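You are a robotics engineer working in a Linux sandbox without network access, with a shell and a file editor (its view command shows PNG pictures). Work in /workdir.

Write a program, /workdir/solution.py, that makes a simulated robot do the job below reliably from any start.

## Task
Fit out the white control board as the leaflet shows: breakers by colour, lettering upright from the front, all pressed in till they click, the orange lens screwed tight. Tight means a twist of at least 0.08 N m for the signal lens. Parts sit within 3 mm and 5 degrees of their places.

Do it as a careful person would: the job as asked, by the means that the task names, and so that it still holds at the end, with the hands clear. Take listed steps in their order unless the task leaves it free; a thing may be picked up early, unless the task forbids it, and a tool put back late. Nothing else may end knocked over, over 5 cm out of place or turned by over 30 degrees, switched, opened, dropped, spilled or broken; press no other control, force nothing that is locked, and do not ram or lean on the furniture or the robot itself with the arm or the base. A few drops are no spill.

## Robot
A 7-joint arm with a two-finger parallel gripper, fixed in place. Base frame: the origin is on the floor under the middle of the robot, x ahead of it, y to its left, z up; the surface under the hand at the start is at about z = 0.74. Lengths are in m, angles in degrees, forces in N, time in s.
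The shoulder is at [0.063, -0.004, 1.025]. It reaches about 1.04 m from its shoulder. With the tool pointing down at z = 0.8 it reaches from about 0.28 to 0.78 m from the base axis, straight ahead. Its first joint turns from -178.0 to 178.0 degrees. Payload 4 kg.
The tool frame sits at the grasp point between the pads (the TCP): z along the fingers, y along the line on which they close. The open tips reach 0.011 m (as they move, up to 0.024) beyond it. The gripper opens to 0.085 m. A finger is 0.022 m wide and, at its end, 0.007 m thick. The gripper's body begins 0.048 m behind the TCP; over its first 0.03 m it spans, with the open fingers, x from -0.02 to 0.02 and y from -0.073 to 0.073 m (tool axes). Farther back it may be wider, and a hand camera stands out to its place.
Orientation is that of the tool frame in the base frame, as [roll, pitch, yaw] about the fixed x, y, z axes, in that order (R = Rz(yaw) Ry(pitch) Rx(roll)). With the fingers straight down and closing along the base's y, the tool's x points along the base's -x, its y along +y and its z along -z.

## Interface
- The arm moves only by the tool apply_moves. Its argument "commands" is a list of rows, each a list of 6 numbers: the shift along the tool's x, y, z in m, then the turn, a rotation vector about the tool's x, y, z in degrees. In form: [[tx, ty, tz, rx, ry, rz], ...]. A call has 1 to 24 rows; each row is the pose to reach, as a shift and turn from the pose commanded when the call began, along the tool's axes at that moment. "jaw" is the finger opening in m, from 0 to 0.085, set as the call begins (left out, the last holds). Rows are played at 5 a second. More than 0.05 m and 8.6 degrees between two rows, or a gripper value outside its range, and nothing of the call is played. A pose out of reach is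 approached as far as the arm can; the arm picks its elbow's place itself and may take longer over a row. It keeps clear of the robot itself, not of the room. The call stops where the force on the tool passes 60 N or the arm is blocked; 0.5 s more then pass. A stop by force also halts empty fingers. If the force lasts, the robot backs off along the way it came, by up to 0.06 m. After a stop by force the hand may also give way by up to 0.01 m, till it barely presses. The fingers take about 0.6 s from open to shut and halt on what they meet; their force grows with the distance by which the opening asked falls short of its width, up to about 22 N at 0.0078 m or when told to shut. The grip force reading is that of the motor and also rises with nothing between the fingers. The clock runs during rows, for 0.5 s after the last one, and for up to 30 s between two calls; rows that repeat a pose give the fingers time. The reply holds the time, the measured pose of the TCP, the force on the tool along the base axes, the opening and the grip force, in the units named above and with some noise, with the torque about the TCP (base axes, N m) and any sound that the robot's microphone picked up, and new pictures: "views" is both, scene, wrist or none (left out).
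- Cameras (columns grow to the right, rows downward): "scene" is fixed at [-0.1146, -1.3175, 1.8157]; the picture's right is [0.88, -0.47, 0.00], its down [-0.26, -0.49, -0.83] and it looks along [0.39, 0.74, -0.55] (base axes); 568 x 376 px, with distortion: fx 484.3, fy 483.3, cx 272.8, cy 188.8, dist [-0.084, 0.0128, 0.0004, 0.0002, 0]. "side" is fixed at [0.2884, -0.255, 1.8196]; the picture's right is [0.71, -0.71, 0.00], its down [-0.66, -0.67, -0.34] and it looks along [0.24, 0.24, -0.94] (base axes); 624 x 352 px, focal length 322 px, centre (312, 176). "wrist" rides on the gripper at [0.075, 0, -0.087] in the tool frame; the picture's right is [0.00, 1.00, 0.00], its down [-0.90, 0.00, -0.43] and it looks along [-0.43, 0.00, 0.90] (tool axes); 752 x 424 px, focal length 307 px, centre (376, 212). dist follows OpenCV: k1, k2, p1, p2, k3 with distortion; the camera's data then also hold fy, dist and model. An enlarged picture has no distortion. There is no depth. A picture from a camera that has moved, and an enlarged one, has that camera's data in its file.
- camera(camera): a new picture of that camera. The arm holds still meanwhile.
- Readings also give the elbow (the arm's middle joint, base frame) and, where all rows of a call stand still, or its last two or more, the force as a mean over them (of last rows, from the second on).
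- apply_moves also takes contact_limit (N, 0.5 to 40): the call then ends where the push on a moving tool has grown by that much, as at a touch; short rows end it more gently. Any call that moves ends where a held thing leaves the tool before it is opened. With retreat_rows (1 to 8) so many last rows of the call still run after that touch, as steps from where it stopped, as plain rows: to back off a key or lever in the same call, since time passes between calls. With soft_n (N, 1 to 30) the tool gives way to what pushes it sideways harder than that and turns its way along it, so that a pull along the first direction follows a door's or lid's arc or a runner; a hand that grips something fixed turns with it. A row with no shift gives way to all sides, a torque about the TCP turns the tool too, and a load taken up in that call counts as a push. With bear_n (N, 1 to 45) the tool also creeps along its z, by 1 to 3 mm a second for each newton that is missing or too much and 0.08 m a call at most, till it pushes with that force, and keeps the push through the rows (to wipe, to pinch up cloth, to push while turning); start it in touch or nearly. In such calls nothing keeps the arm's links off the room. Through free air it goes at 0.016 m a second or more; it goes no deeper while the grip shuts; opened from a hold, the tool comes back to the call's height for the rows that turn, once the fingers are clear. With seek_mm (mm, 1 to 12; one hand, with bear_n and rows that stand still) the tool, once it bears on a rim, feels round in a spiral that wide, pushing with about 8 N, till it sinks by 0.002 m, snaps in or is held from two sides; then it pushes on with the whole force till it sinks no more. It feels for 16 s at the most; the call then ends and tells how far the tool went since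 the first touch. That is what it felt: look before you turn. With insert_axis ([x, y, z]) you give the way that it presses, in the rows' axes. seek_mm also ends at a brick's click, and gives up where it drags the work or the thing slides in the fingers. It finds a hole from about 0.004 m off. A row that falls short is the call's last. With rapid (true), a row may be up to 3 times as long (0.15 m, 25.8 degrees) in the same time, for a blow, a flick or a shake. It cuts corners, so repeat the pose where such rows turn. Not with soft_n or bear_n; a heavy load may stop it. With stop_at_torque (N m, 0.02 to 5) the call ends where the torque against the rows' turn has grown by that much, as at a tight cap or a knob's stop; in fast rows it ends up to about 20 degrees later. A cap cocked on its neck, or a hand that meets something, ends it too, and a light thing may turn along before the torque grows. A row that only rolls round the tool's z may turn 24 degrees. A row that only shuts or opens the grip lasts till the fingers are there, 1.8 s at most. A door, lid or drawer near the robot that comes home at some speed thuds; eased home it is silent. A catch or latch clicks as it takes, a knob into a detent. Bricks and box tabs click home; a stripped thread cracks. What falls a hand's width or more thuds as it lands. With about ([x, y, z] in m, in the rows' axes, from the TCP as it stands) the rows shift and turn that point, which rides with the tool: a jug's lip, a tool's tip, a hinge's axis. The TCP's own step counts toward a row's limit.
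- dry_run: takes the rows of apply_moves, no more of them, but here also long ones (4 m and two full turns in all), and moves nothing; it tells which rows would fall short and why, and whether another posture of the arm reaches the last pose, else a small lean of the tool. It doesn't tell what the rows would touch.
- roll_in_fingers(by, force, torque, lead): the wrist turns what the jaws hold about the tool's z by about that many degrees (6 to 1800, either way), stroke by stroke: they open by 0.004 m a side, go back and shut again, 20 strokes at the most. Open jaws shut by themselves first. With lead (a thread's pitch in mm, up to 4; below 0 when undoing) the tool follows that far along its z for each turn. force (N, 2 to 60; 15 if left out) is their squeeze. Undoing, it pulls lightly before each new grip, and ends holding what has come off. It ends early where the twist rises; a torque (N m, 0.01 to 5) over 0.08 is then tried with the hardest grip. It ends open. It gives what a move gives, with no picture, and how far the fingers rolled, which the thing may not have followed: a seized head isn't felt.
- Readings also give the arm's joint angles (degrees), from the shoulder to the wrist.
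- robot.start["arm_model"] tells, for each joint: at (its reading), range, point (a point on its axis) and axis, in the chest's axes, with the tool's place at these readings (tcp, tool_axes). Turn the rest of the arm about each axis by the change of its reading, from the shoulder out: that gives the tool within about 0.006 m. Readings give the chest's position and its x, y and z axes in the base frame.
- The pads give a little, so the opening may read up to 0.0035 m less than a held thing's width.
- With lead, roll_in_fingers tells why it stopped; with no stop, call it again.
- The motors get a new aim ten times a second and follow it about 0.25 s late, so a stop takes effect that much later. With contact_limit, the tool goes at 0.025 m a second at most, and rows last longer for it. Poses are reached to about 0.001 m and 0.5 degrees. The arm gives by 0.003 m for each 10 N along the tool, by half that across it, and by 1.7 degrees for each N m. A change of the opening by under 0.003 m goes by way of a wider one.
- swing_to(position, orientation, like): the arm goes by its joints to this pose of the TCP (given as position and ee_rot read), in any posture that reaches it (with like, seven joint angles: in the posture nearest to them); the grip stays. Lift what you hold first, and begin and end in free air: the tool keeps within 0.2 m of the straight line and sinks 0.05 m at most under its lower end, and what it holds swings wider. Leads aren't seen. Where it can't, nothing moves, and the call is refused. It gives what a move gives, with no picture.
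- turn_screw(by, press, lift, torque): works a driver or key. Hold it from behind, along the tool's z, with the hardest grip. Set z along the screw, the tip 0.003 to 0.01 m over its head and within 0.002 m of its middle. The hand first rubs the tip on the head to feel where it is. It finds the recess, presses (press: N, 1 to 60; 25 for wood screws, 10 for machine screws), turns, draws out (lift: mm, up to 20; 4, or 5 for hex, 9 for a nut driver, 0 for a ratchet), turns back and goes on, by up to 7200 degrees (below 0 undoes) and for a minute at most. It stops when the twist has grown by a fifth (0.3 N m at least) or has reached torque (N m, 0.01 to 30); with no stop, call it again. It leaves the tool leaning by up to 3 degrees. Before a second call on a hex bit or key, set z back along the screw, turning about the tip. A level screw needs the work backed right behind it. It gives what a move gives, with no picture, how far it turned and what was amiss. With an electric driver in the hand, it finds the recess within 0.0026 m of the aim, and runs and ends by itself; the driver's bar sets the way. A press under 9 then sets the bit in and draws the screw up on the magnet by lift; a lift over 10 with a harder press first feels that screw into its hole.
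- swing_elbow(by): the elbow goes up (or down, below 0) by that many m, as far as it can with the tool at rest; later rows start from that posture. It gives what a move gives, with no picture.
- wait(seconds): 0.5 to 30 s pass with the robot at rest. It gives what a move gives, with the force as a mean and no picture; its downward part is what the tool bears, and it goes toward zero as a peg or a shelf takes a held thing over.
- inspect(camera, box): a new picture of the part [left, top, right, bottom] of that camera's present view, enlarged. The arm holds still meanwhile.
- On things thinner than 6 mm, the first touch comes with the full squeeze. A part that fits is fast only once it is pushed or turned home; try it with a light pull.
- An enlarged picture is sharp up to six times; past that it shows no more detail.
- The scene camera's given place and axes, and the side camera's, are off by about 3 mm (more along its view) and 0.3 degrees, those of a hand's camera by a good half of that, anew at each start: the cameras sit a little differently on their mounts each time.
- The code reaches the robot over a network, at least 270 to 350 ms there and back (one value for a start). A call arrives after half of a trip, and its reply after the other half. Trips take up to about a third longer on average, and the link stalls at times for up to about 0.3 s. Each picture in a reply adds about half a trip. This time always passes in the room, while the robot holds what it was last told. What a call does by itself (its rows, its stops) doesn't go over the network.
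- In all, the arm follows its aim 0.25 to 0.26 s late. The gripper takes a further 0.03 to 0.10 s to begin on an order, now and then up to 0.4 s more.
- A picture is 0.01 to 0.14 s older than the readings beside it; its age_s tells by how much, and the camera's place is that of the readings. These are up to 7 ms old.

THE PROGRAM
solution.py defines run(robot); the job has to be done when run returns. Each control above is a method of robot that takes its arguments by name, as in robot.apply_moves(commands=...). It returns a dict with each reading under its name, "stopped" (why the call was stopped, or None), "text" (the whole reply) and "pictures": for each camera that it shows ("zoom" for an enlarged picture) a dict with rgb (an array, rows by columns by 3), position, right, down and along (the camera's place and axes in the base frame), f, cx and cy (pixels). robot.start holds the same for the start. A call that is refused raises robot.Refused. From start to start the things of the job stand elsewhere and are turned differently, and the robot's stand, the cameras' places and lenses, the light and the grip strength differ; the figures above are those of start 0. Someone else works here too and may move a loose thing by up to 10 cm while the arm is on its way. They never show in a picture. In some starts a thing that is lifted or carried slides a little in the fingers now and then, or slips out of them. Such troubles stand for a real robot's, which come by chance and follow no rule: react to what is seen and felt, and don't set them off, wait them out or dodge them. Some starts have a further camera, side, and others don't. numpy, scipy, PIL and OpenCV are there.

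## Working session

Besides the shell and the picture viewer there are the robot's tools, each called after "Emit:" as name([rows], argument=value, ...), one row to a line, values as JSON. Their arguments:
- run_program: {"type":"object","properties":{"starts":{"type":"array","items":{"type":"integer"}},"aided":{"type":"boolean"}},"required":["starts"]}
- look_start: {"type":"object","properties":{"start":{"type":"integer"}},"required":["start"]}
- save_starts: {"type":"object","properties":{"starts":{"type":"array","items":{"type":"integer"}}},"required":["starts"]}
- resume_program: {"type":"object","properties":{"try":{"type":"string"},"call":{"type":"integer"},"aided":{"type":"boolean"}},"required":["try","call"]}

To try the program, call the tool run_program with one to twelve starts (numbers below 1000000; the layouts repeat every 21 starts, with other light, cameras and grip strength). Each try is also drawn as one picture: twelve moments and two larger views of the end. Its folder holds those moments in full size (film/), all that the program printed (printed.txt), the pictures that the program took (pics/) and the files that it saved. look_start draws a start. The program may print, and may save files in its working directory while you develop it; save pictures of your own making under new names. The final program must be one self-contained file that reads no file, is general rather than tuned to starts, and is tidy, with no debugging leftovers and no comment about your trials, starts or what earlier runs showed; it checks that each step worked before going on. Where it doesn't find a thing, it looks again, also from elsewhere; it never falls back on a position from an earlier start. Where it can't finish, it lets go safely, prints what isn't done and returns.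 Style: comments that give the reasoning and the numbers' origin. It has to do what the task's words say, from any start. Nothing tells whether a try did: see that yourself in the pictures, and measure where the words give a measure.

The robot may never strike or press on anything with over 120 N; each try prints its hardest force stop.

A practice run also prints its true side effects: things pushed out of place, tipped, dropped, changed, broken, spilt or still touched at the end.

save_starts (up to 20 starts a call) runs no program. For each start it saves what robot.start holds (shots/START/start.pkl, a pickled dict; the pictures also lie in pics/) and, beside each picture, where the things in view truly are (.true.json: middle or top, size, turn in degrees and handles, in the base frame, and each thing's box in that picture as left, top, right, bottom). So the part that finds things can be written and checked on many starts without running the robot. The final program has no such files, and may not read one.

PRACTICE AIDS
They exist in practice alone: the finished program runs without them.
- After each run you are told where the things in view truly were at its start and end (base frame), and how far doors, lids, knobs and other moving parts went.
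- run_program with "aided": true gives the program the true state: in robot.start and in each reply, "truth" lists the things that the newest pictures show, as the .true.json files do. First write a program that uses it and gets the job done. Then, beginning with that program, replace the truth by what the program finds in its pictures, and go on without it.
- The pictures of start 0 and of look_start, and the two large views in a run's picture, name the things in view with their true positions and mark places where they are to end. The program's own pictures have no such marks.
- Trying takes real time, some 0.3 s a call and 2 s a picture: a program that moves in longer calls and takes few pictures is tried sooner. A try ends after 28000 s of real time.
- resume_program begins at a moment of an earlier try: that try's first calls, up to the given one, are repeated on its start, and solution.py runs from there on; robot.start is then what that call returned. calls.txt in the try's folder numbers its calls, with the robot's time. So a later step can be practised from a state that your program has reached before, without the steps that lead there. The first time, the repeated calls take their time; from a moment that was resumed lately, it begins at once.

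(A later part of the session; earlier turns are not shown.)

```bash
cd /workdir; cat src/f_plan.py
```

```text
# ---------------------------------------------------------------- planning

# Room beside the part for each finger: when picking, in tight spots, letting go.
WIDE_GAP, NARROW_GAP, RELEASE_GAP = 7.0, 3.0, 3.5
# From this far back along the fingers, the camera looks straight at the part.
STAND_OFF = 90.0


class Grips:
    """Ways to hold a part: the tool's pose in the part's frame, the width
    between the pads, a cost that grows as the hold gets less sure, and how much
    wider the part is to jaws that meet it askew."""

    def __init__(self, poses, widths, costs, skews=0.0):
        self.poses = np.reshape(poses, (-1, 4, 4))
        self.widths, self.costs = np.ravel(widths), np.ravel(costs)
        self.skews = np.broadcast_to(skews, self.widths.shape)


def face_points(model, axis):
    """The flat of a side face in 2 mm cells. On the lens it is a strip up its
    wall, and under a breaker the end of its blade."""
    half, middle = ((6, 0, 12), (0, 0, -6)) if model.is_round else (model.half - 1, np.zeros(3))
    if model in BREAKERS and axis == 2:
        half = model.pieces[1].half + 1
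    lines = [[0.0] if i == axis else np.arange(1 - half[i], half[i], 2) for i in range(3)]
    return np.array(list(itertools.product(*lines))) + middle


def all_grips(model):
    """Across every pair of faces that fits the jaws, from every side in steps of
    7.5 degrees, at every offset and depth that leaves enough on the pads."""
    rows = []
    step = 3 if model.half.max() < 20 else 7
    offsets, depths = np.meshgrid(step * np.arange(-4, 5), np.arange(7.0, 28, 2))
    offsets, depths = offsets.ravel(), depths.ravel()
    for axis, sign in itertools.product((1,) if model.is_round else range(3), (1, -1)):
        low, high = model.cloud[:, axis].min(), model.cloud[:, axis].max()
        width, y = np.round(high - low), sign * np.eye(3)[axis]
        if width > 85 - 2 * WIDE_GAP or (sign < 0 and axis < 2 and len(model.twins) > 1):
            continue
        # Boxes are steered best by their long sides; breakers by their ends,
        # which also keeps the fingers away from their neighbours.
        awkward = 0.0 if axis == (0 if model in BREAKERS else 1) else 1.0
        face = face_points(model, axis)
        for z in about(y, np.arange(0, 360, 7.5)) @ (EX if axis == 2 else -EZ):
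            x = np.cross(y, z)
            across, along = face @ x, face @ z
            tips = along.min() - 2 + depths
            on_pad = (np.abs(across - offsets[:, None]) < 11) & (along < tips[:, None])
            area = np.maximum(4.0 * on_pad.sum(1), 1)
            lever = length(on_pad @ face[:, :2] * 4 / area[:, None])
            tcps = np.outer(offsets, x) + np.outer(tips - finger_tip(width), z) + sign * y * (low + high) / 2
            costs = 250 / area + lever / 12 + np.abs(offsets) / 20 + awkward
            for T, cost in zip(pose(np.c_[x, y, z], tcps[area >= 48]), costs[area >= 48]):
                rows.append((T, width, cost, 0.0))
                # The computer fits the jaws only one way, and when that points at the
                # robot, no lean gains reach. Turned by 20 degrees, the jaws can lean.
                if model is COMPUTER and axis == 1 and cost < 2.5 and z[2] < -0.7:
                    rows += [(turned(T, about(EZ, skew), T[:3, 3] + 12 * z), width, cost + 7, 14.0)
                             for skew in (-20, 20)]
    return Grips(*map(np.array, zip(*rows)))


GRIPS = {model: all_grips(model) for model in KINDS}


def rolled(tools, widths, part, angle):
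    """Tools turned so that one finger rises, about the lower edge of the part
    under the other. That brings the wrist nearer when the jaws point at the robot."""
    y = unit(tools[:, :3, 1] * [1, 1, 0])
    edge = part - np.sign(angle) * y * widths[:, None] / 2
    return turned(tools, about(np.cross(y, EZ), angle), edge)


class Site:
    """A pose of a part, where it lies (no seat) or where it is to go, with the
    tool's pose and a cost for every grip and twin. Collisions, being slow to work
    out, are added to the cost only for grips that are in the running.
    With slack, a part already in the hand may use up the margins."""

    def __init__(self, model, T, grips, obstacles, seat=None, slack=0.0):
        self.grips, self.picking, self.slack = grips, seat is None, slack
        self.obstacles = obstacles.near(T[:3, 3], 330)
        self.tools = (T @ model.twins)[:, None] @ grips.poses
        self.costs = np.full(self.tools.shape[:2], np.inf)
        self.gaps = np.full(self.costs.shape, WIDE_GAP if self.picking else RELEASE_GAP)
        self.checked = np.zeros(len(grips.poses), bool)
        foot = np.r_[T[:2, 3], (model.cloud @ T[2, :3]).min() + T[2, 3]]
        rise = self.tools[..., 2, :]
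        tips = rise[..., 3] + finger_tip(grips.widths) * rise[..., 2] - 11 * np.abs(rise[..., 0])
        # Leaning by more than 62 degrees, the wrist would lie on the bench.
        possible = ((rise[..., 2] < -0.47) & (np.abs(rise[..., 1]) < 0.75)
                    & (tips > foot[2] + (seat.rim - seat.foot if seat else 0) + 1 - slack))
        # Lean, roll and skew do most harm where a part has to be threaded into something.
        easy = self.picking or seat.kind == 'bench'
        twin, grip = np.nonzero(possible & (easy | (grips.skews == 0)))
        most_roll = 12 if easy else 9 if seat.kind == 'frame' else 0
        for angle in [0] + [side * size for size in (3, 5, 7, 9, 12) if size <= most_roll for side in (1, -1)]:
            tools = self.tools[twin, grip]
            if angle:
                tools = rolled(tools, grips.widths[grip], foot, angle)
            stretch = np.maximum(length(wrist_of(tools)), length(wrist_of(shifted(tools, 20 * EZ))))
            good = stretch <= REACH + 3 * slack
            good[good] = reachable(tools[good], 3 * slack)
            done, tools = (twin[good], grip[good]), tools[good]
            bend, roll, droop = wrist_joints(tools)
            self.tools[done] = tools
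            self.costs[done] = ((angle_between(tools[:, :3, 2], -EZ) / (40 if easy else 24)) ** 2
                                + (2 + abs(angle) / 3) * (angle != 0) * (1 if easy else 2)
                                + np.abs(roll) / 400 + np.maximum(np.abs(roll) - 135, 0) / 30
                                + np.maximum(20 - droop, 0) / 8 + np.maximum(-tools[:, 2, 0], 0)
                                + np.maximum(bend - 95, 0) / 13 + np.maximum(stretch[good] - 705, 0) / 20)
            # A degree of roll gains 5.4 mm at the most.
            left = ~good & (stretch > REACH) & (stretch < REACH + 5.4 * (most_roll + abs(angle)))
            twin, grip = twin[left], grip[left]
            if not len(twin):
                break

    def like(self, tool, mm, degrees):
        """Which of the tool's poses are that near to a given one."""
        cosine = (np.sum(self.tools[..., :3, :3] * tool[:3, :3], (-1, -2)) - 1) / 2
        return (length(self.tools[..., :3, 3] - tool[:3, 3]) < mm) & (cosine > np.cos(np.radians(degrees)))

    def crowding(self, tools, width, gap):
        """The cost of how near the hand comes to things, on its way in and out too."""
        hand = finger_boxes(width) + hand_boxes(width + 2 * gap)
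        room = self.obstacles.clearance(hand, tools)
        way = [shifted(tools, up * EZ) for up in (15, 35, 60)]
        if self.picking:
            way += [tools @ pose(p=-back * EZ) for back in (20, 50, STAND_OFF)]
        for passing in way:
            free = room > 1 - self.slack
            room[free] = np.minimum(room[free], self.obstacles.clearance(hand, within_reach(passing[free])))
        return np.where(room > 1 - self.slack, 2.5 * np.maximum(1 - room / 6, 0) ** 2, np.inf)

    def check(self, indices):
        wanted = np.zeros_like(self.checked)
        wanted[indices] = True
        wanted &= ~self.checked
        self.checked |= wanted
        widths = self.grips.widths + self.grips.skews
        for width in np.unique(widths[wanted]):
            these = np.nonzero(np.isfinite(self.costs) & wanted & (widths == width))
            cost = self.crowding(self.tools[these], width, WIDE_GAP if self.picking else RELEASE_GAP)
            if self.picking:
                tight = np.nonzero(cost > 1.5)[0]
                narrow = self.crowding(self.tools[these][tight], width, NARROW_GAP) + 1.5
                better = tight[narrow < cost[tight]]
                self.gaps[these[0][better], these[1][better]] = NARROW_GAP
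                cost[tight] = np.minimum(cost[tight], narrow)
            self.costs[these] += cost


class Move:
    """The cheapest grip that serves both at the start and at the end. Its cost
    is infinite if there is none under the limit."""

    def __init__(self, part, seat, start, end, limit=np.inf):
        self.part, self.seat = part, seat
        while True:
            totals = start.grips.costs + start.costs.min(0) + end.costs.min(0)
            totals[totals >= limit] = np.inf
            order = np.argsort(totals)[:120]
            best, self.cost = order[0], totals[order[0]]
            if not self or (start.checked[best] and end.checked[best]):
                break
            for site in (start, end):
                site.check(order[np.isfinite(totals[order])])
        self.own_cost = self.cost
        twin = start.costs[:, best].argmin()
        self.tool, self.grip = start.tools[twin, best], start.grips.poses[best]
        self.width, self.skew = start.grips.widths[best], start.grips.skews[best]
        self.opening = self.width + self.skew + 2 * start.gaps[twin, best]

    def __bool__(self):
        return bool(np.isfinite(self.cost))


class Planner:
    """Chooses the next move: straight to the seat where that is easy, else by way
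    of a stop to change the grip, else a neighbour out of the way."""

    # A plain move costs about 2, and one that costs under 9 is still easy.
    PLAIN, EASY, REGRIP = 2.0, 9.0, 2.5

    def __init__(self, world):
        self.world = world
        # After trouble, a sure hold counts for more against lean and reach, and
        # poses in which the fingers have missed are shunned.
        self.caution, self.misses = 1.0, []

    def lying(self, part, *ignored):
        grips = GRIPS[part.model]
        grips = Grips(grips.poses, grips.widths, grips.costs * self.caution, grips.skews)
        site = Site(part.model, part.pose, grips, self.world.obstacles(part, *ignored))
        for tool in self.misses:
            site.costs[site.like(tool, 10, 12)] += 2
        return site

    def arriving(self, seat, *ignored, grips=None, slack=0.0):
        return Site(seat.model, self.world.board @ seat.pose, grips or GRIPS[seat.model],
                    self.world.obstacles(*ignored), seat, slack)

    def touching(self, model, T, *but, gap=1.0):
        """The loose parts that a part in that pose would come so near to."""
        return [other for other in self.world.loose() if other not in but
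                and other.boxes().clearance(model.boxes, T[None], gap)[0] < gap]

    def carried(self, part):
        """The parts that lean or lie on this one: they touch it, and are more
        askew or well above it."""
        def askew(T):
            return np.degrees(np.arccos(min(np.abs(T[2, :3]).max(), 1)))

        return [other for other in self.touching(part.model, part.pose, part, gap=2.5)
                if askew(other.pose) > max(askew(part.pose), 20) and other.model in BREAKERS
                or other.centre[2] > part.centre[2] + 15 and askew(other.pose) > 5]

    def free_holders(self, model, near, *but):
        seats = holder_seats(model) if model in BREAKERS else []
        poses = [self.world.board @ seat.pose for seat in seats]
        return [(seat, length(T[:3, 3] - near) / 400) for seat, T in zip(seats, poses)
                if not self.touching(model, T, *but, gap=4)]

    def stops(self, model, near, *but):
        """Free places to set a part down in, as (seat, cost), the cheapest first:
        empty holders, the wood beside the plate, the table in front of it."""
        spots = np.array([(x, side * y, WOOD_TOP) for x in (10, 50, 90, 130)
                          for y in (240, 290, 340) for side in (1, -1)]
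                         + [(x, y, TABLE_TOP) for x in (-170, -210) for y in range(-300, 301, 100)])
        points = place(self.world.board, spots)
        others = sum((part.boxes() for part in self.world.parts if part not in but), Boxes())
        marks = np.r_[others.corners().reshape(-1, 3), others.poses[:, :3, 3]]
        room = length((points[:, None] - marks)[..., :2]).min(1, initial=999)
        costs = np.maximum(70 - room, 0) / 15 + length(points - near) / 400
        costs[(room < length(model.half[:2]) + 15) | (length(points[:, :2]) < 380)] = np.inf
        found = self.free_holders(model, near, *but)
        for index in np.argsort(costs)[:3]:
            x, y, z = spots[index]
            for side in SIDES[:(2 if model.is_round else 4) if len(model.twins) > 1 else None]:
                upright, level = side[2, 2] > 0.5, abs(side[2, 2]) > 0.5
                # Tall ways to stand are shaky, a breaker's blade most of all; the lens rolls.
                shaky = 1.5 * max(np.ptp(model.cloud @ side[2]) / (2 * model.half.min()) - 1.3, 0)
                shaky += 9 * (model in BREAKERS and upright) + 6 * (model.is_round and not upright)
                found += [(Seat('bench', model, x, y, z, z, about(EZ, yaw) @ side), costs[index] + shaky)
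                          for yaw in range(0, 360 // len(model.twins) if level else 360, 30)]
        return sorted((entry for entry in found if np.isfinite(entry[1])), key=lambda entry: entry[1])

    def by_a_stop(self, part, start, ends, limit):
        """The first leg of the cheapest way by a stop to one of the ends, which
        are (site, further cost). It bears the cost of the whole way."""
        best = None
        for stop, cost in self.stops(part.model, part.centre, part):
            cost += self.REGRIP
            if cost + 2 * self.PLAIN > limit:
                break
            first = Move(part, stop, start, self.arriving(stop, part), limit - cost - self.PLAIN)
            if first:
                first.cost += cost
                again = self.lying(Part(part.model, self.world.board @ stop.pose, []), part)
                first.cost += min(Move(part, stop, again, end, limit - first.cost - more).cost + more
                                  for end, more in ends)
                if first:
                    best, limit = first, first.cost
        return best

    def way(self, part, seat):
        """The best first move that gets this part on its way to the seat, or None."""
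        start, end = self.lying(part), self.arriving(seat, part)
        direct = Move(part, seat, start, end)
        # Each stop that the part has made raises the bar for another.
        limit = direct.cost - 3 * part.stops
        if limit < self.EASY:
            return direct
        if not Move(part, seat, start, start):
            return None
        move = self.by_a_stop(part, start, [(end, 0.0)], limit) or direct
        if not move:
            # Between its neighbours a breaker goes in only from above, so one
            # that lies badly is first turned round and then stood in a holder.
            holders = sorted(self.free_holders(part.model, part.centre, part), key=lambda entry: entry[1])
            ends = [(self.arriving(holder, part), cost) for holder, cost in holders[::3]]
            move = ends and self.by_a_stop(part, start, ends, np.inf)
        return move

    def aside(self, part):
        """The cheapest move that takes a part to a free place, or None."""
        start, best, limit = self.lying(part), None, np.inf
        if not Move(part, None, start, start):
            return None
        for stop, cost in self.stops(part.model, part.centre):
            # A breaker left lying would have to be stood up later.
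            cost += 6 * (part.model in BREAKERS and stop.kind == 'bench')
            move = cost + self.PLAIN < limit and Move(part, stop, start, self.arriving(stop, part), limit - cost)
            if move:
                best, limit = move, move.cost + cost
        return best

    def adjust(self, move):
        """The same move with the newest poses, by the best grip near the one
        planned. It fails if that has become much worse."""
        part = move.part
        start = self.lying(part)
        start.costs[~start.like(move.tool, 20, 16)] = np.inf
        return Move(part, move.seat, start, self.arriving(move.seat, part), move.own_cost + 3)

    def next_move(self, seat):
        parts = [part for part in self.world.loose() if part.model is seat.model]
        home = self.world.board @ seat.pose
        blockers = self.touching(seat.model, home)
        if not blockers:
            # Parts that stand straight and clear of others go first.
            parts.sort(key=lambda part: (part.stops == 0, round(1 - part.pose[2, 2], 2)
                                         + length(part.centre - home[:3, 3]) / 1000))
            for part in parts:
                move = not self.carried(part) and self.way(part, seat)
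                if move:
                    return move
            blockers = [other for part in parts for other in self.carried(part)]
            for gap, (model, T) in itertools.product((12, 45), [(p.model, p.pose) for p in parts] + [(seat.model, home)]):
                blockers += self.touching(model, T, *parts, *blockers, gap=gap)
        for other in blockers:
            move = self.way(other, seat) if other in parts else self.aside(other)
            if move:
                return move
        for part in parts if not self.touching(seat.model, home) else ():
            move = self.way(part, seat)
            if move:
                return move
        raise Trouble('no grip reaches it')
```

```bash
cd /workdir; cat src/g_hand.py
```

```text
# ------------------------------------------------------------- the handling

# The held part is measured with its foot this far above the rim.
HOVER = 14.0
# The lens takes two turns of 3 mm from where it first sits on its thread.
THREAD_LEAD, THREAD_DEPTH, THREAD_TURN = 3.0, 7.0, 720.0
# Nearly twice the 0.08 N m asked, since readings are noisy by 0.02.
TIGHT = 0.15


def held_pose(model, expected, view, world, doubt):
    """Where a part is between the pads, which fix three of its six freedoms. One
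    picture hardly tells depth, so the pose that asks for the least slide is
    favoured: none, then straight down, then any. Doubt takes that favour away."""
    fingers = finger_boxes(view.opening).at(view.tool)
    labels = view.scenery.copy()
    for part in world.parts:
        view.fill(labels, place(part.pose, part.model.pieces[0].cloud), part.model.pieces[0].colour)
    # Here the fingers are the background, not something that hides the part.
    labels[view.fingers > 0] = COLOUR['black']
    view.fingers[:] = 0
    R = view.tool[:3, :3]
    axes = np.kron(np.eye(2), R)

    def score(poses):
        return evidence(model, poses, [(view, labels)])[0] / (model.weights.sum() / 4)

    def judge(rough, sigmas, reaches, credit):
        T, share = refine(model, rough, axes @ firm(*sigmas) @ axes.T, [view], fingers, reaches)
        return score(T[None])[0] + 2 * share + credit * (1 - doubt), T

    down = unit(R[:, ::2] @ -R[2, ::2])
    sunk = shifted(expected, np.arange(-3, 16, 0.5)[:, None] * down)
    sunk = sunk[score(sunk).argmax()]
    askew, _ = climb(np.array([expected, sunk]), score, world.rng, np.array([4, 0, 4, 0, 10, 0]), R)
    near, far = (1.5, 1, 0.7, 0.7), (3, 2, 1.5, 1, 0.7, 0.7)
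    results = [judge(expected, (0.2, 0.3, 0.6, 0.5, 0.5, 0.5), near, 1.0),
               judge(sunk, (0.3, 0.3, 3, 0.5, 0.7, 0.5), far, 0.65)]
    results += [judge(rough, (4, 0.4, 4, 0.7, 8, 0.7), far, 0.0) for rough in (expected, askew)]
    return max(results, key=lambda result: result[0])[1]


class Hand:
    """Moves of the hand that know about the bench and about the part held."""

    def __init__(self, arm, world, mount, tint):
        self.arm, self.world, self.mount, self.tint = arm, world, mount, tint
        self.planner = Planner(world)
        self.part, self.grip, self.width, self.skew = None, None, 0.0, 0.0
        # How far the lens has been turned since it was set on its socket.
        self.wound = 0.0

    def view(self):
        """The picture that came with the last move."""
        arm = self.arm
        view = View(arm.reply['pictures']['wrist'], arm.pose, arm.opening, self.mount)
        view.settle(self.world.board, self.world.leaflet, self.tint)
        return view

    def held(self):
        """Where the part in the fingers is."""
        return self.arm.pose @ inverse(self.grip)

    def height(self, seat):
        """How far the lowest point of the part held is above its place in the seat."""
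        return place(self.held(), self.part.model.cloud)[:, 2].min() - self.world.board[2, 3] - seat.foot

    def holds_well(self):
        """The pads give up to 3.5 mm; a part caught askew holds them further apart."""
        return -4.5 < self.arm.opening - self.width < 2.5 + self.skew

    def check_hold(self):
        if self.part and not self.holds_well():
            raise Trouble('the fingers are %.0f mm apart, not %.0f' % (self.arm.opening, self.width))

    # Through the air

    def route(self, goal, opening):
        """Rows that go up, across above the tallest thing, and down; the way across
        is drawn up and back as far as the leaflet demands. Empty if none is free."""
        arm, world = self.arm, self.world
        load = hand_boxes(max(opening, arm.opening))
        if self.part:
            load += self.part.model.boxes.at(inverse(self.grip))
        level = max([part.boxes().corners()[..., 2].max() for part in world.parts] + [world.board[2, 3] + 30])
        things = world.leaflet + Boxes(pose(p=(level - 50) * EZ), (2000, 2000, 50))
        ends = [within_reach(shifted(T, max(level + 14 - load.at(T).corners()[..., 2].min(), 0) * EZ))
                for T in (arm.aim, goal)]
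        wanted = things.clearance(load, np.array(ends), 20).min() - 2
        best = (2.0, None)
        for up, back in sorted(itertools.product((0, 30, 80, 160, 280), (0, 50, 110, 200)), key=sum):
            vias = [within_reach(shifted(T, (-min(back, max(T[0, 3] - 400, 0)), 0, up))) for T in ends]
            stations, path = [ends[0]] + vias * bool(up or back) + [ends[1]], []
            for A, B in zip(stations, stations[1:]):
                path += list(within_reach(line(A, B, wrist_joints(A)[1])))
            path = np.array(path)
            halfway = pose(path[:, :3, :3], (path + np.r_[ends[0][None], path[:-1]])[:, :3, 3] / 2)
            room = things.clearance(load, np.r_[path, halfway], 20).min()
            if room > best[0] and reachable(path, 8).all():
                best = (room, path)
                if room >= wanted:
                    break
        if best[1] is None:
            return []
        # Rows cut corners, so the hand pauses where it turns from or to a plumb line.
        rise = list(line(arm.aim, ends[0])) + [ends[0]] if difference(arm.aim, ends[0])[0] > 1 else []
        fall = [ends[1]] + list(line(ends[1], goal)) if difference(ends[1], goal)[0] > 1 else []
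        return rise + list(best[1]) + fall

    def travel(self, goal, jaw=None, picture=False):
        """Go there; if the arm's posture is in the way, by way of a plain one."""
        arm = self.arm
        goal = within_reach(goal)
        if not reachable(goal, 8):
            raise Trouble('the wrist cannot bend that way')
        for second_try in (False, True):
            if second_try or arm.twisted() > 80:
                arm.unwind()
            path = self.route(goal, jaw or 0)
            stopped = arm.play(path, hold=2, jaw=jaw, picture=picture) if path else 'no way within reach'
            if stopped and 'reach' not in stopped:
                raise Trouble(stopped)
            self.check_hold()
            if not stopped and difference(arm.pose, goal)[0] < 8:
                arm.take_bearing()
                return
        raise Trouble(stopped or 'the hand did not get there')

    def look_from(self, goal):
        self.travel(goal, jaw=85, picture=True)
        return self.view()

    def let_go(self):
        """Open a little, and make sure of that."""
        arm = self.arm
        opening = min(max(arm.opening, self.width) + 2 * RELEASE_GAP, 85)
        for _ in range(3):
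            arm.set_jaw(opening)
            if arm.opening > opening - 2.5:
                break
        self.part = None

    def leave(self, T):
        """Let go of the part held, which is then in that pose, and rise from it."""
        part = self.part
        self.let_go()
        part.pose, part.views = T, []
        self.world.parts.append(part)
        self.rise()

    def rise(self, by=45.0):
        self.arm.move(within_reach(shifted(self.arm.aim, by * EZ)))

    # Picking

    def pick(self, move):
        """From the stand-off down to the part, feeling the way, and shut the fingers."""
        arm = self.arm
        self.width, self.skew = move.width, move.skew
        stopped = arm.move(within_reach(move.tool @ pose(p=-50 * EZ)), step=20, jaw=move.opening)
        for back in (28, 0):
            if not stopped:
                arm.take_bearing()
                stopped = arm.move(within_reach(move.tool @ pose(p=-back * EZ)), step=4.5, contact_limit=6)
        short = difference(arm.pose, move.tool)[0]
        if stopped and short > 2.5:
            fault = 'the fingers met something %.0f mm short of the grip' % short
        else:
            # 8 mm short of the width is the full squeeze.
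            arm.set_jaw(move.width - 12)
            fault = not self.holds_well() and 'the fingers shut to %.0f mm, not %.0f' % (arm.opening, move.width)
        if fault:
            self.planner.misses.append(move.tool)
            arm.set_jaw(max(move.opening, arm.opening + RELEASE_GAP))
            arm.move(within_reach(arm.aim @ pose(p=-25 * EZ)))
            raise Trouble(fault)
        # The pads centre the part, so only a miss along them stays in the grip.
        miss = (inverse(move.tool) @ arm.pose)[:3, 3] * [1, 0, 1]
        self.part, self.grip = move.part, move.grip @ pose(p=miss)
        self.world.parts.remove(move.part)

    # Placing

    def home(self, seat):
        """The tool's pose that puts the part, as it is held, into the seat."""
        if seat.kind == 'socket':
            stroke = self.stroke(self.grip, seat.foot + THREAD_DEPTH)
            if not len(stroke):
                raise Trouble('it is held so that it cannot be turned')
            return shifted(stroke[0], -THREAD_DEPTH * EZ)
        site = self.planner.arriving(seat, grips=Grips(self.grip, self.width, 0, self.skew), slack=1.5)
        site.check([0])
        costs = site.costs[:, 0] + [difference(T, self.arm.aim)[1] / 200 for T in site.tools[:, 0]]
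        if np.isinf(costs.min()):
            raise Trouble('it is held so that the hand would be in the way')
        return site.tools[costs.argmin(), 0]

    def bring(self, seat, doubt):
        """Hover over the seat with the hold freshly measured; returns home."""
        home = self.home(seat)
        for _ in range(3):
            self.travel(shifted(home, (seat.rim - seat.foot + HOVER) * EZ), picture=True)
            self.grip = inverse(held_pose(self.part.model, self.held(), self.view(), self.world, doubt)) @ self.arm.pose
            before, home = home, self.home(seat)
            shift, twist = difference(before, home)
            if shift < 6 and twist < 8:
                return home
        raise Trouble('it keeps moving in the fingers')

    def push(self, path, limit):
        """Go along the path till the push has grown to limit. True at a touch."""
        stopped = self.arm.play(path, contact_limit=limit)
        if stopped and 'force' not in stopped:
            raise Trouble(stopped)
        self.check_hold()
        return bool(stopped)

    def lower(self, seat, home, limit):
        """Line up in steps just over the rim, then sink slowly till the push reaches
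        limit: a stop comes 0.25 s late, which at 2 mm a row is some 5 N more."""
        arm = self.arm
        arm.sounds.clear()
        for above in (9, 5.5, 3.5, 2.5, 1.5):
            if self.push(line(arm.aim, shifted(home, (seat.rim - seat.foot + above) * EZ), step=3), limit):
                return
            arm.take_bearing()
            if above < 6 and length(arm.pose[:2, 3] - home[:2, 3]) < (2 if seat.kind == 'bench' else 0.35):
                break
        if not self.push(line(arm.aim, shifted(home, -7 * EZ), step=2), limit):
            self.bear_down(limit)

    def bear_down(self, limit):
        self.push(line(self.arm.aim, shifted(self.arm.aim, -14 * EZ), step=1.5), limit)

    def feel_in(self):
        """Let the robot feel round for the opening, pressing plumb."""
        arm = self.arm
        arm.play([arm.aim], hold=2, bear_n=10, seek_mm=4, insert_axis=(-arm.aim[2, :3]).tolist())
        arm.aim = arm.pose
        self.check_hold()

    def insert(self, seat):
        """Put the part into a frame, slot or holder. True if it clicked; False if
        it is in but didn't. Parts click at 4 to 5 N; a rim takes 15 N before the
        part tips in the fingers."""
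        arm = self.arm
        for doubt in (0.0, 0.5, 1.0):
            self.lower(seat, self.bring(seat, doubt), 4 if seat.kind == 'holder' else 8)
            if not arm.heard('snap') and self.height(seat) > 3:
                self.feel_in()
            if not arm.heard('snap') and self.height(seat) < 3 and seat.kind != 'holder':
                self.bear_down(14)
            # Where the reach made the hand tilt the part, only one edge can go home.
            tilted = angle_between(self.held()[:3, 2], EZ) > 2.5
            if arm.heard('snap') or (self.height(seat) < 3 and (seat.kind == 'holder' or tilted or doubt)):
                return arm.heard('snap')
            print('  it stopped %.1f mm short without a click; lifting it to measure again' % self.height(seat))
        raise Trouble('it does not go in')

    def set_down(self, seat):
        home = self.home(seat)
        self.travel(shifted(home, 25 * EZ))
        self.lower(seat, home, 3)

    def put_back(self):
        """Set the part held down in a free place, as it is held; failing that, lower
        it on to whatever is under it."""
        grips = Grips(self.grip, self.width, 0, self.skew)
        choices = []
        for stop, cost in self.planner.stops(self.part.model, self.held()[:3, 3]):
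            if stop.kind == 'bench':
                site = self.planner.arriving(stop, grips=grips, slack=1.5)
                site.check([0])
                choices.append((cost + site.costs.min(), stop))
        cost, stop = min(choices, key=lambda choice: choice[0], default=(np.inf, None))
        # However badly it is held by now, it has to be carried down.
        self.skew = max(self.skew, self.arm.opening - self.width)
        try:
            if np.isinf(cost):
                raise Trouble('no free place suits the way it is held')
            self.set_down(stop)
        except Trouble as trouble:
            print('  trouble:', trouble)
            depth = self.held()[2, 3] - self.world.board[2, 3] - TABLE_TOP
            self.arm.move(within_reach(shifted(self.arm.aim, -depth * EZ)), step=3, contact_limit=3)
        self.leave(self.held())

    def press(self, part):
        """Press on the middle of a part with the shut fingertips. True if it clicks."""
        arm, model = self.arm, part.model
        top = place(part.pose, model.top * EZ[None])[0]
        outward = np.cross(-EZ, unit(top * [1, 1, 0]))
        heading = np.degrees(np.arctan2(part.pose[1, 0], part.pose[0, 0]))
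        tools = np.array([pose(about(outward, lean) @ tool_down(heading + yaw), top) @ pose(p=-finger_tip(0) * EZ)
                          for lean in range(0, 31, 3) for yaw in (0, 180, 90, 270)])
        good = (reachable(shifted(tools, 15 * EZ)) & reachable(shifted(tools, -10 * EZ))
                & (self.world.obstacles(part).clearance(hand_boxes(0), shifted(tools, -2 * EZ)) > 1))
        if not good.any():
            raise Trouble('the fingertips cannot get at it')
        tool = tools[good.argmax()]
        self.travel(shifted(tool, 22 * EZ), jaw=0)
        arm.sounds.clear()
        self.push(line(arm.aim, shifted(tool, -16 * EZ), step=2), 18)
        self.rise(30)
        return arm.heard('snap') and not arm.heard('pop')

    # Screwing

    def set_on_socket(self, seat):
        for doubt in (0.0, 0.5, 1.0):
            self.lower(seat, self.bring(seat, doubt), 3)
            if self.height(seat) > THREAD_DEPTH + 2.5:
                self.feel_in()
            if self.height(seat) < THREAD_DEPTH + 2.5:
                self.wound = 0.0
                return
            print('  it stopped %.1f mm high; lifting it to measure again' % (self.height(seat) - THREAD_DEPTH))
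        raise Trouble('it does not go over the socket')

    def stroke(self, grip, foot):
        """The longest run of tool poses, 8 degrees apart and clockwise from above,
        that the hand can go through round the socket with that grip on the lens."""
        world = self.world
        lens = world.board @ pose(about(EZ, -np.arange(0, 360, 8.0)), (*SOCKET, foot - LENS.foot))
        tools = lens @ grip
        others = world.obstacles(*[part for part in world.parts if part.model is LENS])
        room = others.clearance(hand_boxes(2 * (LENS.half[0] + RELEASE_GAP)), shifted(tools, -2 * EZ))
        good = (room > 1) & reachable(tools) & reachable(shifted(tools, 10 * EZ), 3)
        runs = [list(run) for ok, run in itertools.groupby(range(2 * len(good)), lambda i: good[i % len(good)]) if ok]
        return tools[np.array(max(runs, key=len, default=[]), int)[:len(good)] % len(good)]

    def grip_lens(self, lens, foot):
        """Grip the lens on its socket, with the wrist wound back and as upright as
        the arm's reach allows a stroke of 80 degrees."""
        arm = self.arm
        self.width, self.skew = 2 * LENS.half[0], 0.0
        grips = [pose(about(EY, pitch) @ TOOL_DOWN, (0, 0, LENS.foot + 6.5 + 11 * np.sin(np.radians(abs(pitch)))))
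                 @ pose(p=-finger_tip(self.width) * EZ) for size in range(0, 33, 4) for pitch in (size, -size)]
        grip = next((grip for grip in grips if len(self.stroke(grip, foot)) > 10), None)
        if grip is None:
            raise Trouble('the hand has no room to turn it')
        stroke = self.stroke(grip, foot)
        here = np.argmin([difference(T, arm.aim)[1] for T in stroke])
        shift, twist = difference(stroke[here], arm.aim)
        if self.part:
            self.let_go()
        if shift < 15 and twist < 7:
            # Leaning as before, the open fingers go back round the lens.
            stopped = arm.play([T for A, B in zip([arm.aim, *stroke[here:0:-1]], stroke[here::-1])
                                for T in line(A, B)], hold=1)
        else:
            self.rise(40)
            self.travel(shifted(stroke[0], 40 * EZ), jaw=self.width + 2 * RELEASE_GAP)
            stopped = arm.move(stroke[0], step=4, contact_limit=6)
        if stopped:
            raise Trouble(stopped)
        arm.set_jaw(self.width - 12)
        self.part, self.grip = lens, grip
        self.check_hold()

    def twist(self):
        """The torque with which the lens resists being screwed on, about its axis."""
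        arm = self.arm
        lever = (arm.pose[:3, 3] - place(self.world.board, np.array([[*SOCKET, 0]]))[0]) / 1000
        return arm.reply['moment'][2] + np.cross(lever, arm.force)[2]

    def wind(self, seat, angles, **options):
        """Turn the lens through these angles, following its thread with a light push
        from a millimetre of the arm's give. True if the twist ends that early."""
        arm = self.arm
        level = pose(arm.aim[:3, :3], np.r_[arm.aim[:2, 3], arm.pose[2, 3] - 1])
        path = shifted(turned(level, about(EZ, -angles), (self.world.board @ seat.pose)[:3, 3]),
                       -np.outer(THREAD_LEAD * angles / 360, EZ))
        stopped = arm.play(path, **options)
        self.check_hold()
        self.wound += angles[np.argmin([difference(T, arm.pose)[1] for T in path])]
        return bool(stopped)

    def is_tight(self, seat):
        """Turn on by single degrees. True once the twist holds with the hand at rest."""
        arm = self.arm
        for angle in [0] + [0.8] * 10:
            arm.play([turned(arm.aim, about(EZ, -angle), (self.world.board @ seat.pose)[:3, 3])], hold=3)
            self.check_hold()
            if self.twist() > TIGHT:
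                return True
        return False

    def screw(self, seat, lens):
        """Turn the lens on its socket, stroke by stroke, till it is tight."""
        if not self.part:
            self.grip_lens(lens, seat.foot + max(THREAD_DEPTH - THREAD_LEAD * self.wound / 360, 1))
        limit, jams = self.wound + 2 * THREAD_TURN, 0
        while self.wound < limit and jams < 3:
            stroke = self.stroke(self.grip, seat.foot + self.height(seat))
            left = 8 * (len(stroke) - 1 - np.argmin([difference(T, self.arm.aim)[1] for T in stroke] or [0]))
            # A stop comes 0.25 s late and the seat is stiff, so the end is met slowly.
            angles = [0.0]
            while angles[-1] < left:
                angles.append(angles[-1] + (1.5 if -40 < self.wound + angles[-1] - THREAD_TURN < 80 else 8))
            if left > 0 and self.wind(seat, np.minimum(angles[1:], left), stop_at_torque=TIGHT):
                if self.wound > THREAD_TURN - 200 or self.height(seat) < 2:
                    if self.is_tight(seat):
                        return
                    continue
                # Stiff so early, it is cocked: ease it off and let it settle.
                jams += 1
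                self.wind(seat, -np.arange(5.0, 21, 5))
            self.grip_lens(lens, seat.foot + max(self.height(seat), 0))
        raise Trouble('it jams on its thread' if jams > 2 else 'it does not come tight')
```

```bash
cd /workdir; cat src/h_job.py dev/rec.py dev/tr.sh dev/build.sh
```

```text
# ------------------------------------------------------------------ the job

# Where the camera sits in the tool's frame, as stated.
CAMERA = np.array([75.0, 0.0, -87.0])
# Camera places in the board's frame, with the hand's yaw and pitch. Together they
# cover the table, and the hand's half turn among them calibrates the mount.
SURVEY = [((28, 320, 360), -90, -20), ((28, 80, 340), -90, -15), ((-12, 0, 330), -180, -12),
          ((28, -80, 340), -270, -15), ((28, -320, 360), -270, -20)]
CLOSER = [((x, y, 250), -180, -15) for x, ys in ((-150, (-400, -150, 150, 400)), (100, (400, 200, -200, -400)))
          for y in ys]


def lookout(eye, yaw, pitch):
    """The tool's pose that puts the camera at eye; a pitch of -25 looks plumb."""
    R = tool_down(yaw, pitch)
    return within_reach(pose(R, eye - R @ CAMERA))


def lookouts(board, spots):
    return [lookout(place(board, np.array([eye]))[0], yaw, pitch) for eye, yaw, pitch in spots]


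class Job:
    def __init__(self, robot):
        self.robot, self.arm = robot, Arm(robot)
        self.hand = self.world = None
        # Where the part in work was last, and how many of each kind no search has found.
        self.last_seen, self.lost = None, dict.fromkeys(KINDS, 0)

    def find_board(self):
        """From high up, then from five nearer places: the board, the mount, the parts."""
        arm = self.arm
        picture = self.robot.start['pictures']['wrist']
        mount = pose(p=camera_axes(picture).T @ (1000 * np.array(picture['position']) - arm.pose[:3, 3]))

        def view():
            return View(arm.reply['pictures']['wrist'], arm.pose, arm.opening, mount)

        arm.move(within_reach(shifted(arm.aim, max(SAFE_HEIGHT - arm.aim[2, 3], 0) * EZ)), jaw=85)
        for x, y in ((620, 0), (560, 250), (560, -250), (480, 0)):
            arm.swing_to(lookout(np.array([x, y, 1270]), -180, -25))
            arm.play([arm.aim], hold=1, picture=True)
            views = [view()]
            match, board = spot_board(views[0])
            if match > 0.55:
                break
        else:
            raise Trouble('the board is not in sight')
        tint = views[0].settle(board, Boxes(), None)
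        for goal in lookouts(board, SURVEY):
            if arm.play(within_reach(line(arm.aim, goal, arm.roll)), hold=2, picture=True):
                raise Trouble(arm.stopped)
            arm.take_bearing()
            views.append(view())
            views[-1].settle(board, Boxes(), tint)
        board, mount, share = calibrate(views, board, mount)
        if share < 0.25:
            raise Trouble("the board's edges are not where they should be")
        leaflet = find_leaflet(views, board)
        for each in views:
            each.settle(board, leaflet, tint)
        self.world = World(board, leaflet)
        self.hand = Hand(arm, self.world, mount, tint)
        self.world.search_all(views)

    def unfound(self):
        return [model for model in KINDS if self.world.missing(model) > self.lost[model]]

    def look_round(self, near=None, everywhere=False):
        """Look at the place of some trouble, and on till no part is missing: over
        the whole table, then closer."""
        world, views, goals = self.world, [], []
        if near is not None:
            heading = np.degrees(np.arctan2(near[1], near[0])) - 180
            goals = [lookout(np.r_[near[:2] + shift, world.board[2, 3] + 260], heading + yaw, -20)
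                     for shift, yaw in (((-40, -70), 40), ((-40, 70), -40), ((-20, 0), 0))]
        # Two views settle a pose much better than one.
        least = len(goals) + len(SURVEY) if everywhere else 2
        for goal in goals + lookouts(world.board, SURVEY + CLOSER):
            try:
                views.append(self.hand.look_from(goal))
            except Trouble as trouble:
                print('  no look from there:', trouble)
                continue
            world.review(views[-1], near=near if len(views) < 3 else None)
            if len(views) > 1:
                world.search_all(views[-3:])
            # A part that lies on its side or face shows only its body's colour.
            for model in self.unfound() if len(views) > 2 else ():
                if model.pieces[0].colour != model.key:
                    world.search(model, views[-3:], model.pieces[0].colour)
            if len(views) >= least and not self.unfound():
                break
        self.lost = {model: world.missing(model) for model in KINDS}

    def approach(self, seat):
        """Plan a move and look at its part from the stand-off, till the two agree."""
        hand, world = self.hand, self.world
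        self.last_seen = next(part.centre for part in world.loose() if part.model is seat.model)
        for _ in range(5):
            move = hand.planner.next_move(seat)
            part, self.last_seen = move.part, move.part.centre
            view = hand.look_from(move.tool @ pose(p=-STAND_OFF * EZ))
            world.review(view, but=part)
            if not world.refit(part, view):
                world.parts.remove(part)
                raise Trouble('the %s is not where it was' % part.model.name)
            world.search_all([view])
            move = hand.planner.adjust(move)
            if move:
                return move
        raise Trouble('the plan does not settle')

    def carry(self, move):
        """Pick a part and leave it in the move's seat, fast if it is one of the leaflet's."""
        hand, part, seat = self.hand, move.part, move.seat
        print('%s%s' % (seat, '' if seat in SEATS else ', on the way'))
        hand.pick(move)
        part.stops += 1
        if seat.kind == 'socket':
            hand.set_on_socket(seat)
            self.fasten(part, seat)
            return
        clicked = hand.set_down(seat) if seat.kind == 'bench' else hand.insert(seat)
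        hand.leave(self.world.board @ seat.pose)
        if seat in SEATS and clicked and not self.arm.heard('pop'):
            part.seat = seat
        elif seat in SEATS:
            self.fasten(part, seat)

    def fasten(self, part, seat):
        """Screw or press home a part that sits in its seat."""
        hand, world = self.hand, self.world
        self.last_seen = (world.board @ seat.pose)[:3, 3]
        if seat.kind != 'socket':
            part.pressed = True
            if not hand.press(part):
                raise Trouble('it did not click')
        else:
            try:
                hand.screw(seat, part)
            finally:
                # Once on its thread, the lens must not be lifted, whatever has happened.
                hand.let_go()
                hand.rise()
                world.parts += [part] * (part not in world.parts)
                part.pose = world.board @ seat.pose
        part.pose, part.views, part.seat = world.board @ seat.pose, [], seat

    def recover(self):
        """After trouble: empty the hand safely and bring it clear."""
        hand = self.hand
        if hand.part and self.arm.opening > hand.width - 4.5:
            hand.put_back()
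            self.last_seen = self.world.parts[-1].centre
            return
        if hand.part:
            self.last_seen = hand.held()[:3, 3]
            hand.let_go()
        hand.rise()

    def is_filled(self, seat):
        return self.world is not None and any(part.seat is seat for part in self.world.parts)

    def fill(self, seat):
        """Work at one seat till it is done, six things have gone wrong, or more moves
        have been made than any regrip and clearing of neighbours takes."""
        world, planner, troubles, near = self.world, self.hand.planner, 0, None
        for _ in range(14):
            if self.is_filled(seat) or troubles > 5:
                break
            try:
                self.arm.raise_elbow()
                if near is not None or self.unfound():
                    self.look_round(near, everywhere=troubles % 3 == 2)
                near = None
                if not any(part.model is seat.model for part in world.loose()):
                    print('  no %s is to be seen' % seat.model.name)
                    break
                part = world.sitting_in(seat)
                if part and not part.pressed:
                    self.fasten(part, seat)
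                else:
                    self.carry(self.approach(seat))
            except (Trouble, self.robot.Refused) as trouble:
                print('  trouble:', trouble)
                troubles += 1
                planner.caution += 0.4
                self.recover()
                near = self.last_seen
        planner.caution, planner.misses = 1.0, []

    def inspect(self):
        """Look at the board from three sides. A part that no view bears out counts
        as missing, and is looked for again."""
        world = self.world
        views = [self.hand.look_from(goal) for goal in lookouts(world.board, SURVEY[1:4])]
        for part in [part for part in world.parts if part.seat]:
            marks = [mark for mark in (world.agreement(part, part.pose, view) for view in views) if mark is not None]
            if marks and max(marks) < 0:
                print('  the %s is not in its place' % part.model.name)
                world.parts.remove(part)

    def work(self):
        """The leaflet's steps in their order; what is then still open, once more."""
        self.find_board()
        for _ in range(2):
            self.lost = dict.fromkeys(KINDS, 0)
            for seat in SEATS:
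                self.fill(seat)
            self.inspect()
            if all(self.is_filled(seat) for seat in SEATS):
                return


def run(robot):
    job = Job(robot)
    try:
        job.work()
    except (Trouble, robot.Refused) as trouble:
        print('Stopped:', trouble)
        if job.hand and job.hand.part:
            job.recover()
    undone = [seat for seat in SEATS if not job.is_filled(seat)]
    for seat in undone:
        print('Not done:', seat)
    if not undone:
        print('All %d parts are in.' % len(SEATS))


# ---- dev only
import pickle as _pk, time as _time
np.set_printoptions(precision=1, suppress=True, linewidth=200)
class _Rec:
    def __init__(s, robot):
        s._r = robot; s.Refused = robot.Refused; s._n = 0; s._f = open('log.pkl', 'wb'); s.truth = None; s.t = 0
        s.start = s._keep('start', {}, robot.start)
    def _keep(s, name, kw, r):
        q = dict(r); s.t = r.get('time', s.t)
        if r.get('pictures'):
            q['pictures'] = {k: dict(v, rgb=cv2.imencode('.png', v['rgb'])[1].tobytes()) for k, v in r['pictures'].items() if k in ('wrist', 'zoom')}
        _pk.dump((name, kw, q), s._f); s._f.flush(); s._n += 1
        if r.get('truth'): s.truth = r['truth']
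        return {k: v for k, v in r.items() if k != 'truth'}
    def mark(s, *a):
        _pk.dump(('mark', a, {}), s._f); s._f.flush()
    def __getattr__(s, name):
        f = getattr(s._r, name)
        return lambda **kw: s._keep(name, kw, f(**kw))
_R = [None]; _log = open('dev.txt', 'w'); _print = print
def _say(*a):
    _print('[%d %.0f]' % (_R[0]._n - 1, _R[0].t), *a, file=_log, flush=True)
def print(*a):
    _say(*a)
    if str(a[0]).startswith(('  trouble', 'Stopped', 'Not done', 'All', '  it ', '  no', '  the')): _print(*a)
def _wrap(cls, name, after):
    f = getattr(cls, name)
    def g(self, *a, **k):
        r = f(self, *a, **k); after(self, r, *a, **k); return r
    setattr(cls, name, g)
def _rel(A, B, T):
    return np.r_[T[:3, :3].T @ (B[:3, 3] - A[:3, 3]), T[:3, :3].T @ turn_vector(B[:3, :3] @ A[:3, :3].T)]
def _true(h):
    tr = _R[0].truth
    if not tr: return ''
    m = h.part.model; P = h.held(); mid = place(P, np.array([[0, 0, (m.top + m.foot) / 2]]))[0]
    t = min(tr, key=lambda t: length(mid - 1e3 * np.array(t['centre'])))
    return 'TRUE %s tilt %d/%.0f' % (h.arm.pose[:3, :3].T @ (1e3 * np.array(t['centre']) - mid), t['tilt'], angle_between(P[:3, 2], EZ))
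_held_pose = held_pose; _H = [None]
def held_pose(model, expected, view, world, doubt):
    T = _held_pose(model, expected, view, world, doubt); h = _H[0]
    _say('    hold doubt', doubt, _rel(expected, T, h.arm.pose), 'open %.1f' % h.arm.opening, _true(h))
    _R[0].mark('hold', KINDS.index(model), T, expected, h.mount, world.board, h.tint)
    return T
_wrap(Hand, '__init__', lambda h, r, *a: _H.__setitem__(0, h))
_wrap(Arm, 'unwind', lambda a, r: print('  the arm unwound', np.round(a.reply['joint angles'])))
_wrap(Hand, 'wind', lambda h, r, seat, *a, **k: _say('    wound %.0f h %.1f twist %.2f' % (h.wound, h.height(seat), h.twist()), h.arm.force, r, h.arm.sounds))
_wrap(Hand, 'is_tight', lambda h, r, seat: print('  the lens: wound %.0f h %.1f twist %.2f' % (h.wound, h.height(seat), h.twist()), r, h.arm.sounds))
_wrap(Hand, 'press', lambda h, r, part: print('  it was pressed', part.model.name, r))
_wrap(Hand, 'feel_in', lambda h, r: print('  it was felt in', h.part.model.name, h.arm.sounds))
_agree = World.agreement
def _agree2(w, part, T, view):
    r = _agree(w, part, T, view)
    if r is not None and r < 1.2: _say('      agree', part.model.name, '%.2f' % r, 'seated' * bool(part.seat))
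    return r
World.agreement = _agree2
def _low(h, r, seat=None, home=None, *a):
    if h.part:
        S = h.world.board @ seat.pose if isinstance(seat, Seat) else h._S
        h._S = S
        _say('    at', (h.held()[:3, 3] - S[:3, 3]), 'tilt %.1f' % angle_between(h.held()[:3, 2], S[:3, 2]), 'F', h.arm.force, 'M', h.arm.reply['moment'], h.arm.sounds, (h.arm.stopped or '')[:40], 'lean %.0f' % angle_between(h.arm.pose[:3, 2], -EZ))
for _n in ('lower', 'bear_down', 'feel_in'): _wrap(Hand, _n, _low)
_refit = World.refit
def _refit2(w, part, view):
    before = part.pose; r = _refit(w, part, view)
    _say('    refit', part.model.name, r, _rel(before, part.pose, np.eye(4)), len(part.views), np.round(w.last, 2).tolist(), 'at', part.centre - w.board[:3, 3], 'tilt %.0f' % angle_between(part.pose[:3, 2], EZ))
    return r
World.refit = _refit2
_search = World.search
def _search2(w, model, views, colour=None):
    n = len(w.parts); _search(w, model, views, colour)
    for p in w.parts[n:]: _say('    found', model.name, p.centre - w.board[:3, 3], 'tilt %.0f' % angle_between(p.pose[:3, 2], EZ), len(p.views))
World.search = _search2
_wrap(Hand, 'pick', lambda h, r, m: _say('    picked cost %.1f w %.0f/%.0f lean %.0f open %.1f' % (m.own_cost, m.width, m.opening, angle_between(m.tool[:3, 2], -EZ), h.arm.opening), 'miss', _rel(m.tool, h.arm.pose, m.tool), 'F', h.arm.force, 'j', np.round(h.arm.reply['joint angles'])))
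_run = run
def run(robot):
    t = _time.time(); c = _time.process_time()
    r = _R[0] = _Rec(robot)
    try: _run(r)
    finally: _print('calls', r._n, 'sim %.0f real %.0f cpu %.0f' % (r.t, _time.time() - t, _time.process_time() - c))
#!/bin/bash
# tr.sh start from to : dev log lines for call range
d=$(ls -d /workdir/runs/*_start$1 | tail -1)
awk -v a=$2 -v b=$3 '{n=substr($1,2)+0; if(n>=a&&n<=b) print}' $d/dev.txt | sed 's/stopped in row/row/; s/the force on the tool/F/; s/  */ /g; s/\[ /[/g; s/ \]/]/g' | cut -c1-${4:-190}
cd /workdir; cat src/[a-z]_*.py dev/rec.py > solution.py; python3 -c "import ast;ast.parse(open('solution.py').read())" && wc -l solution.py
```

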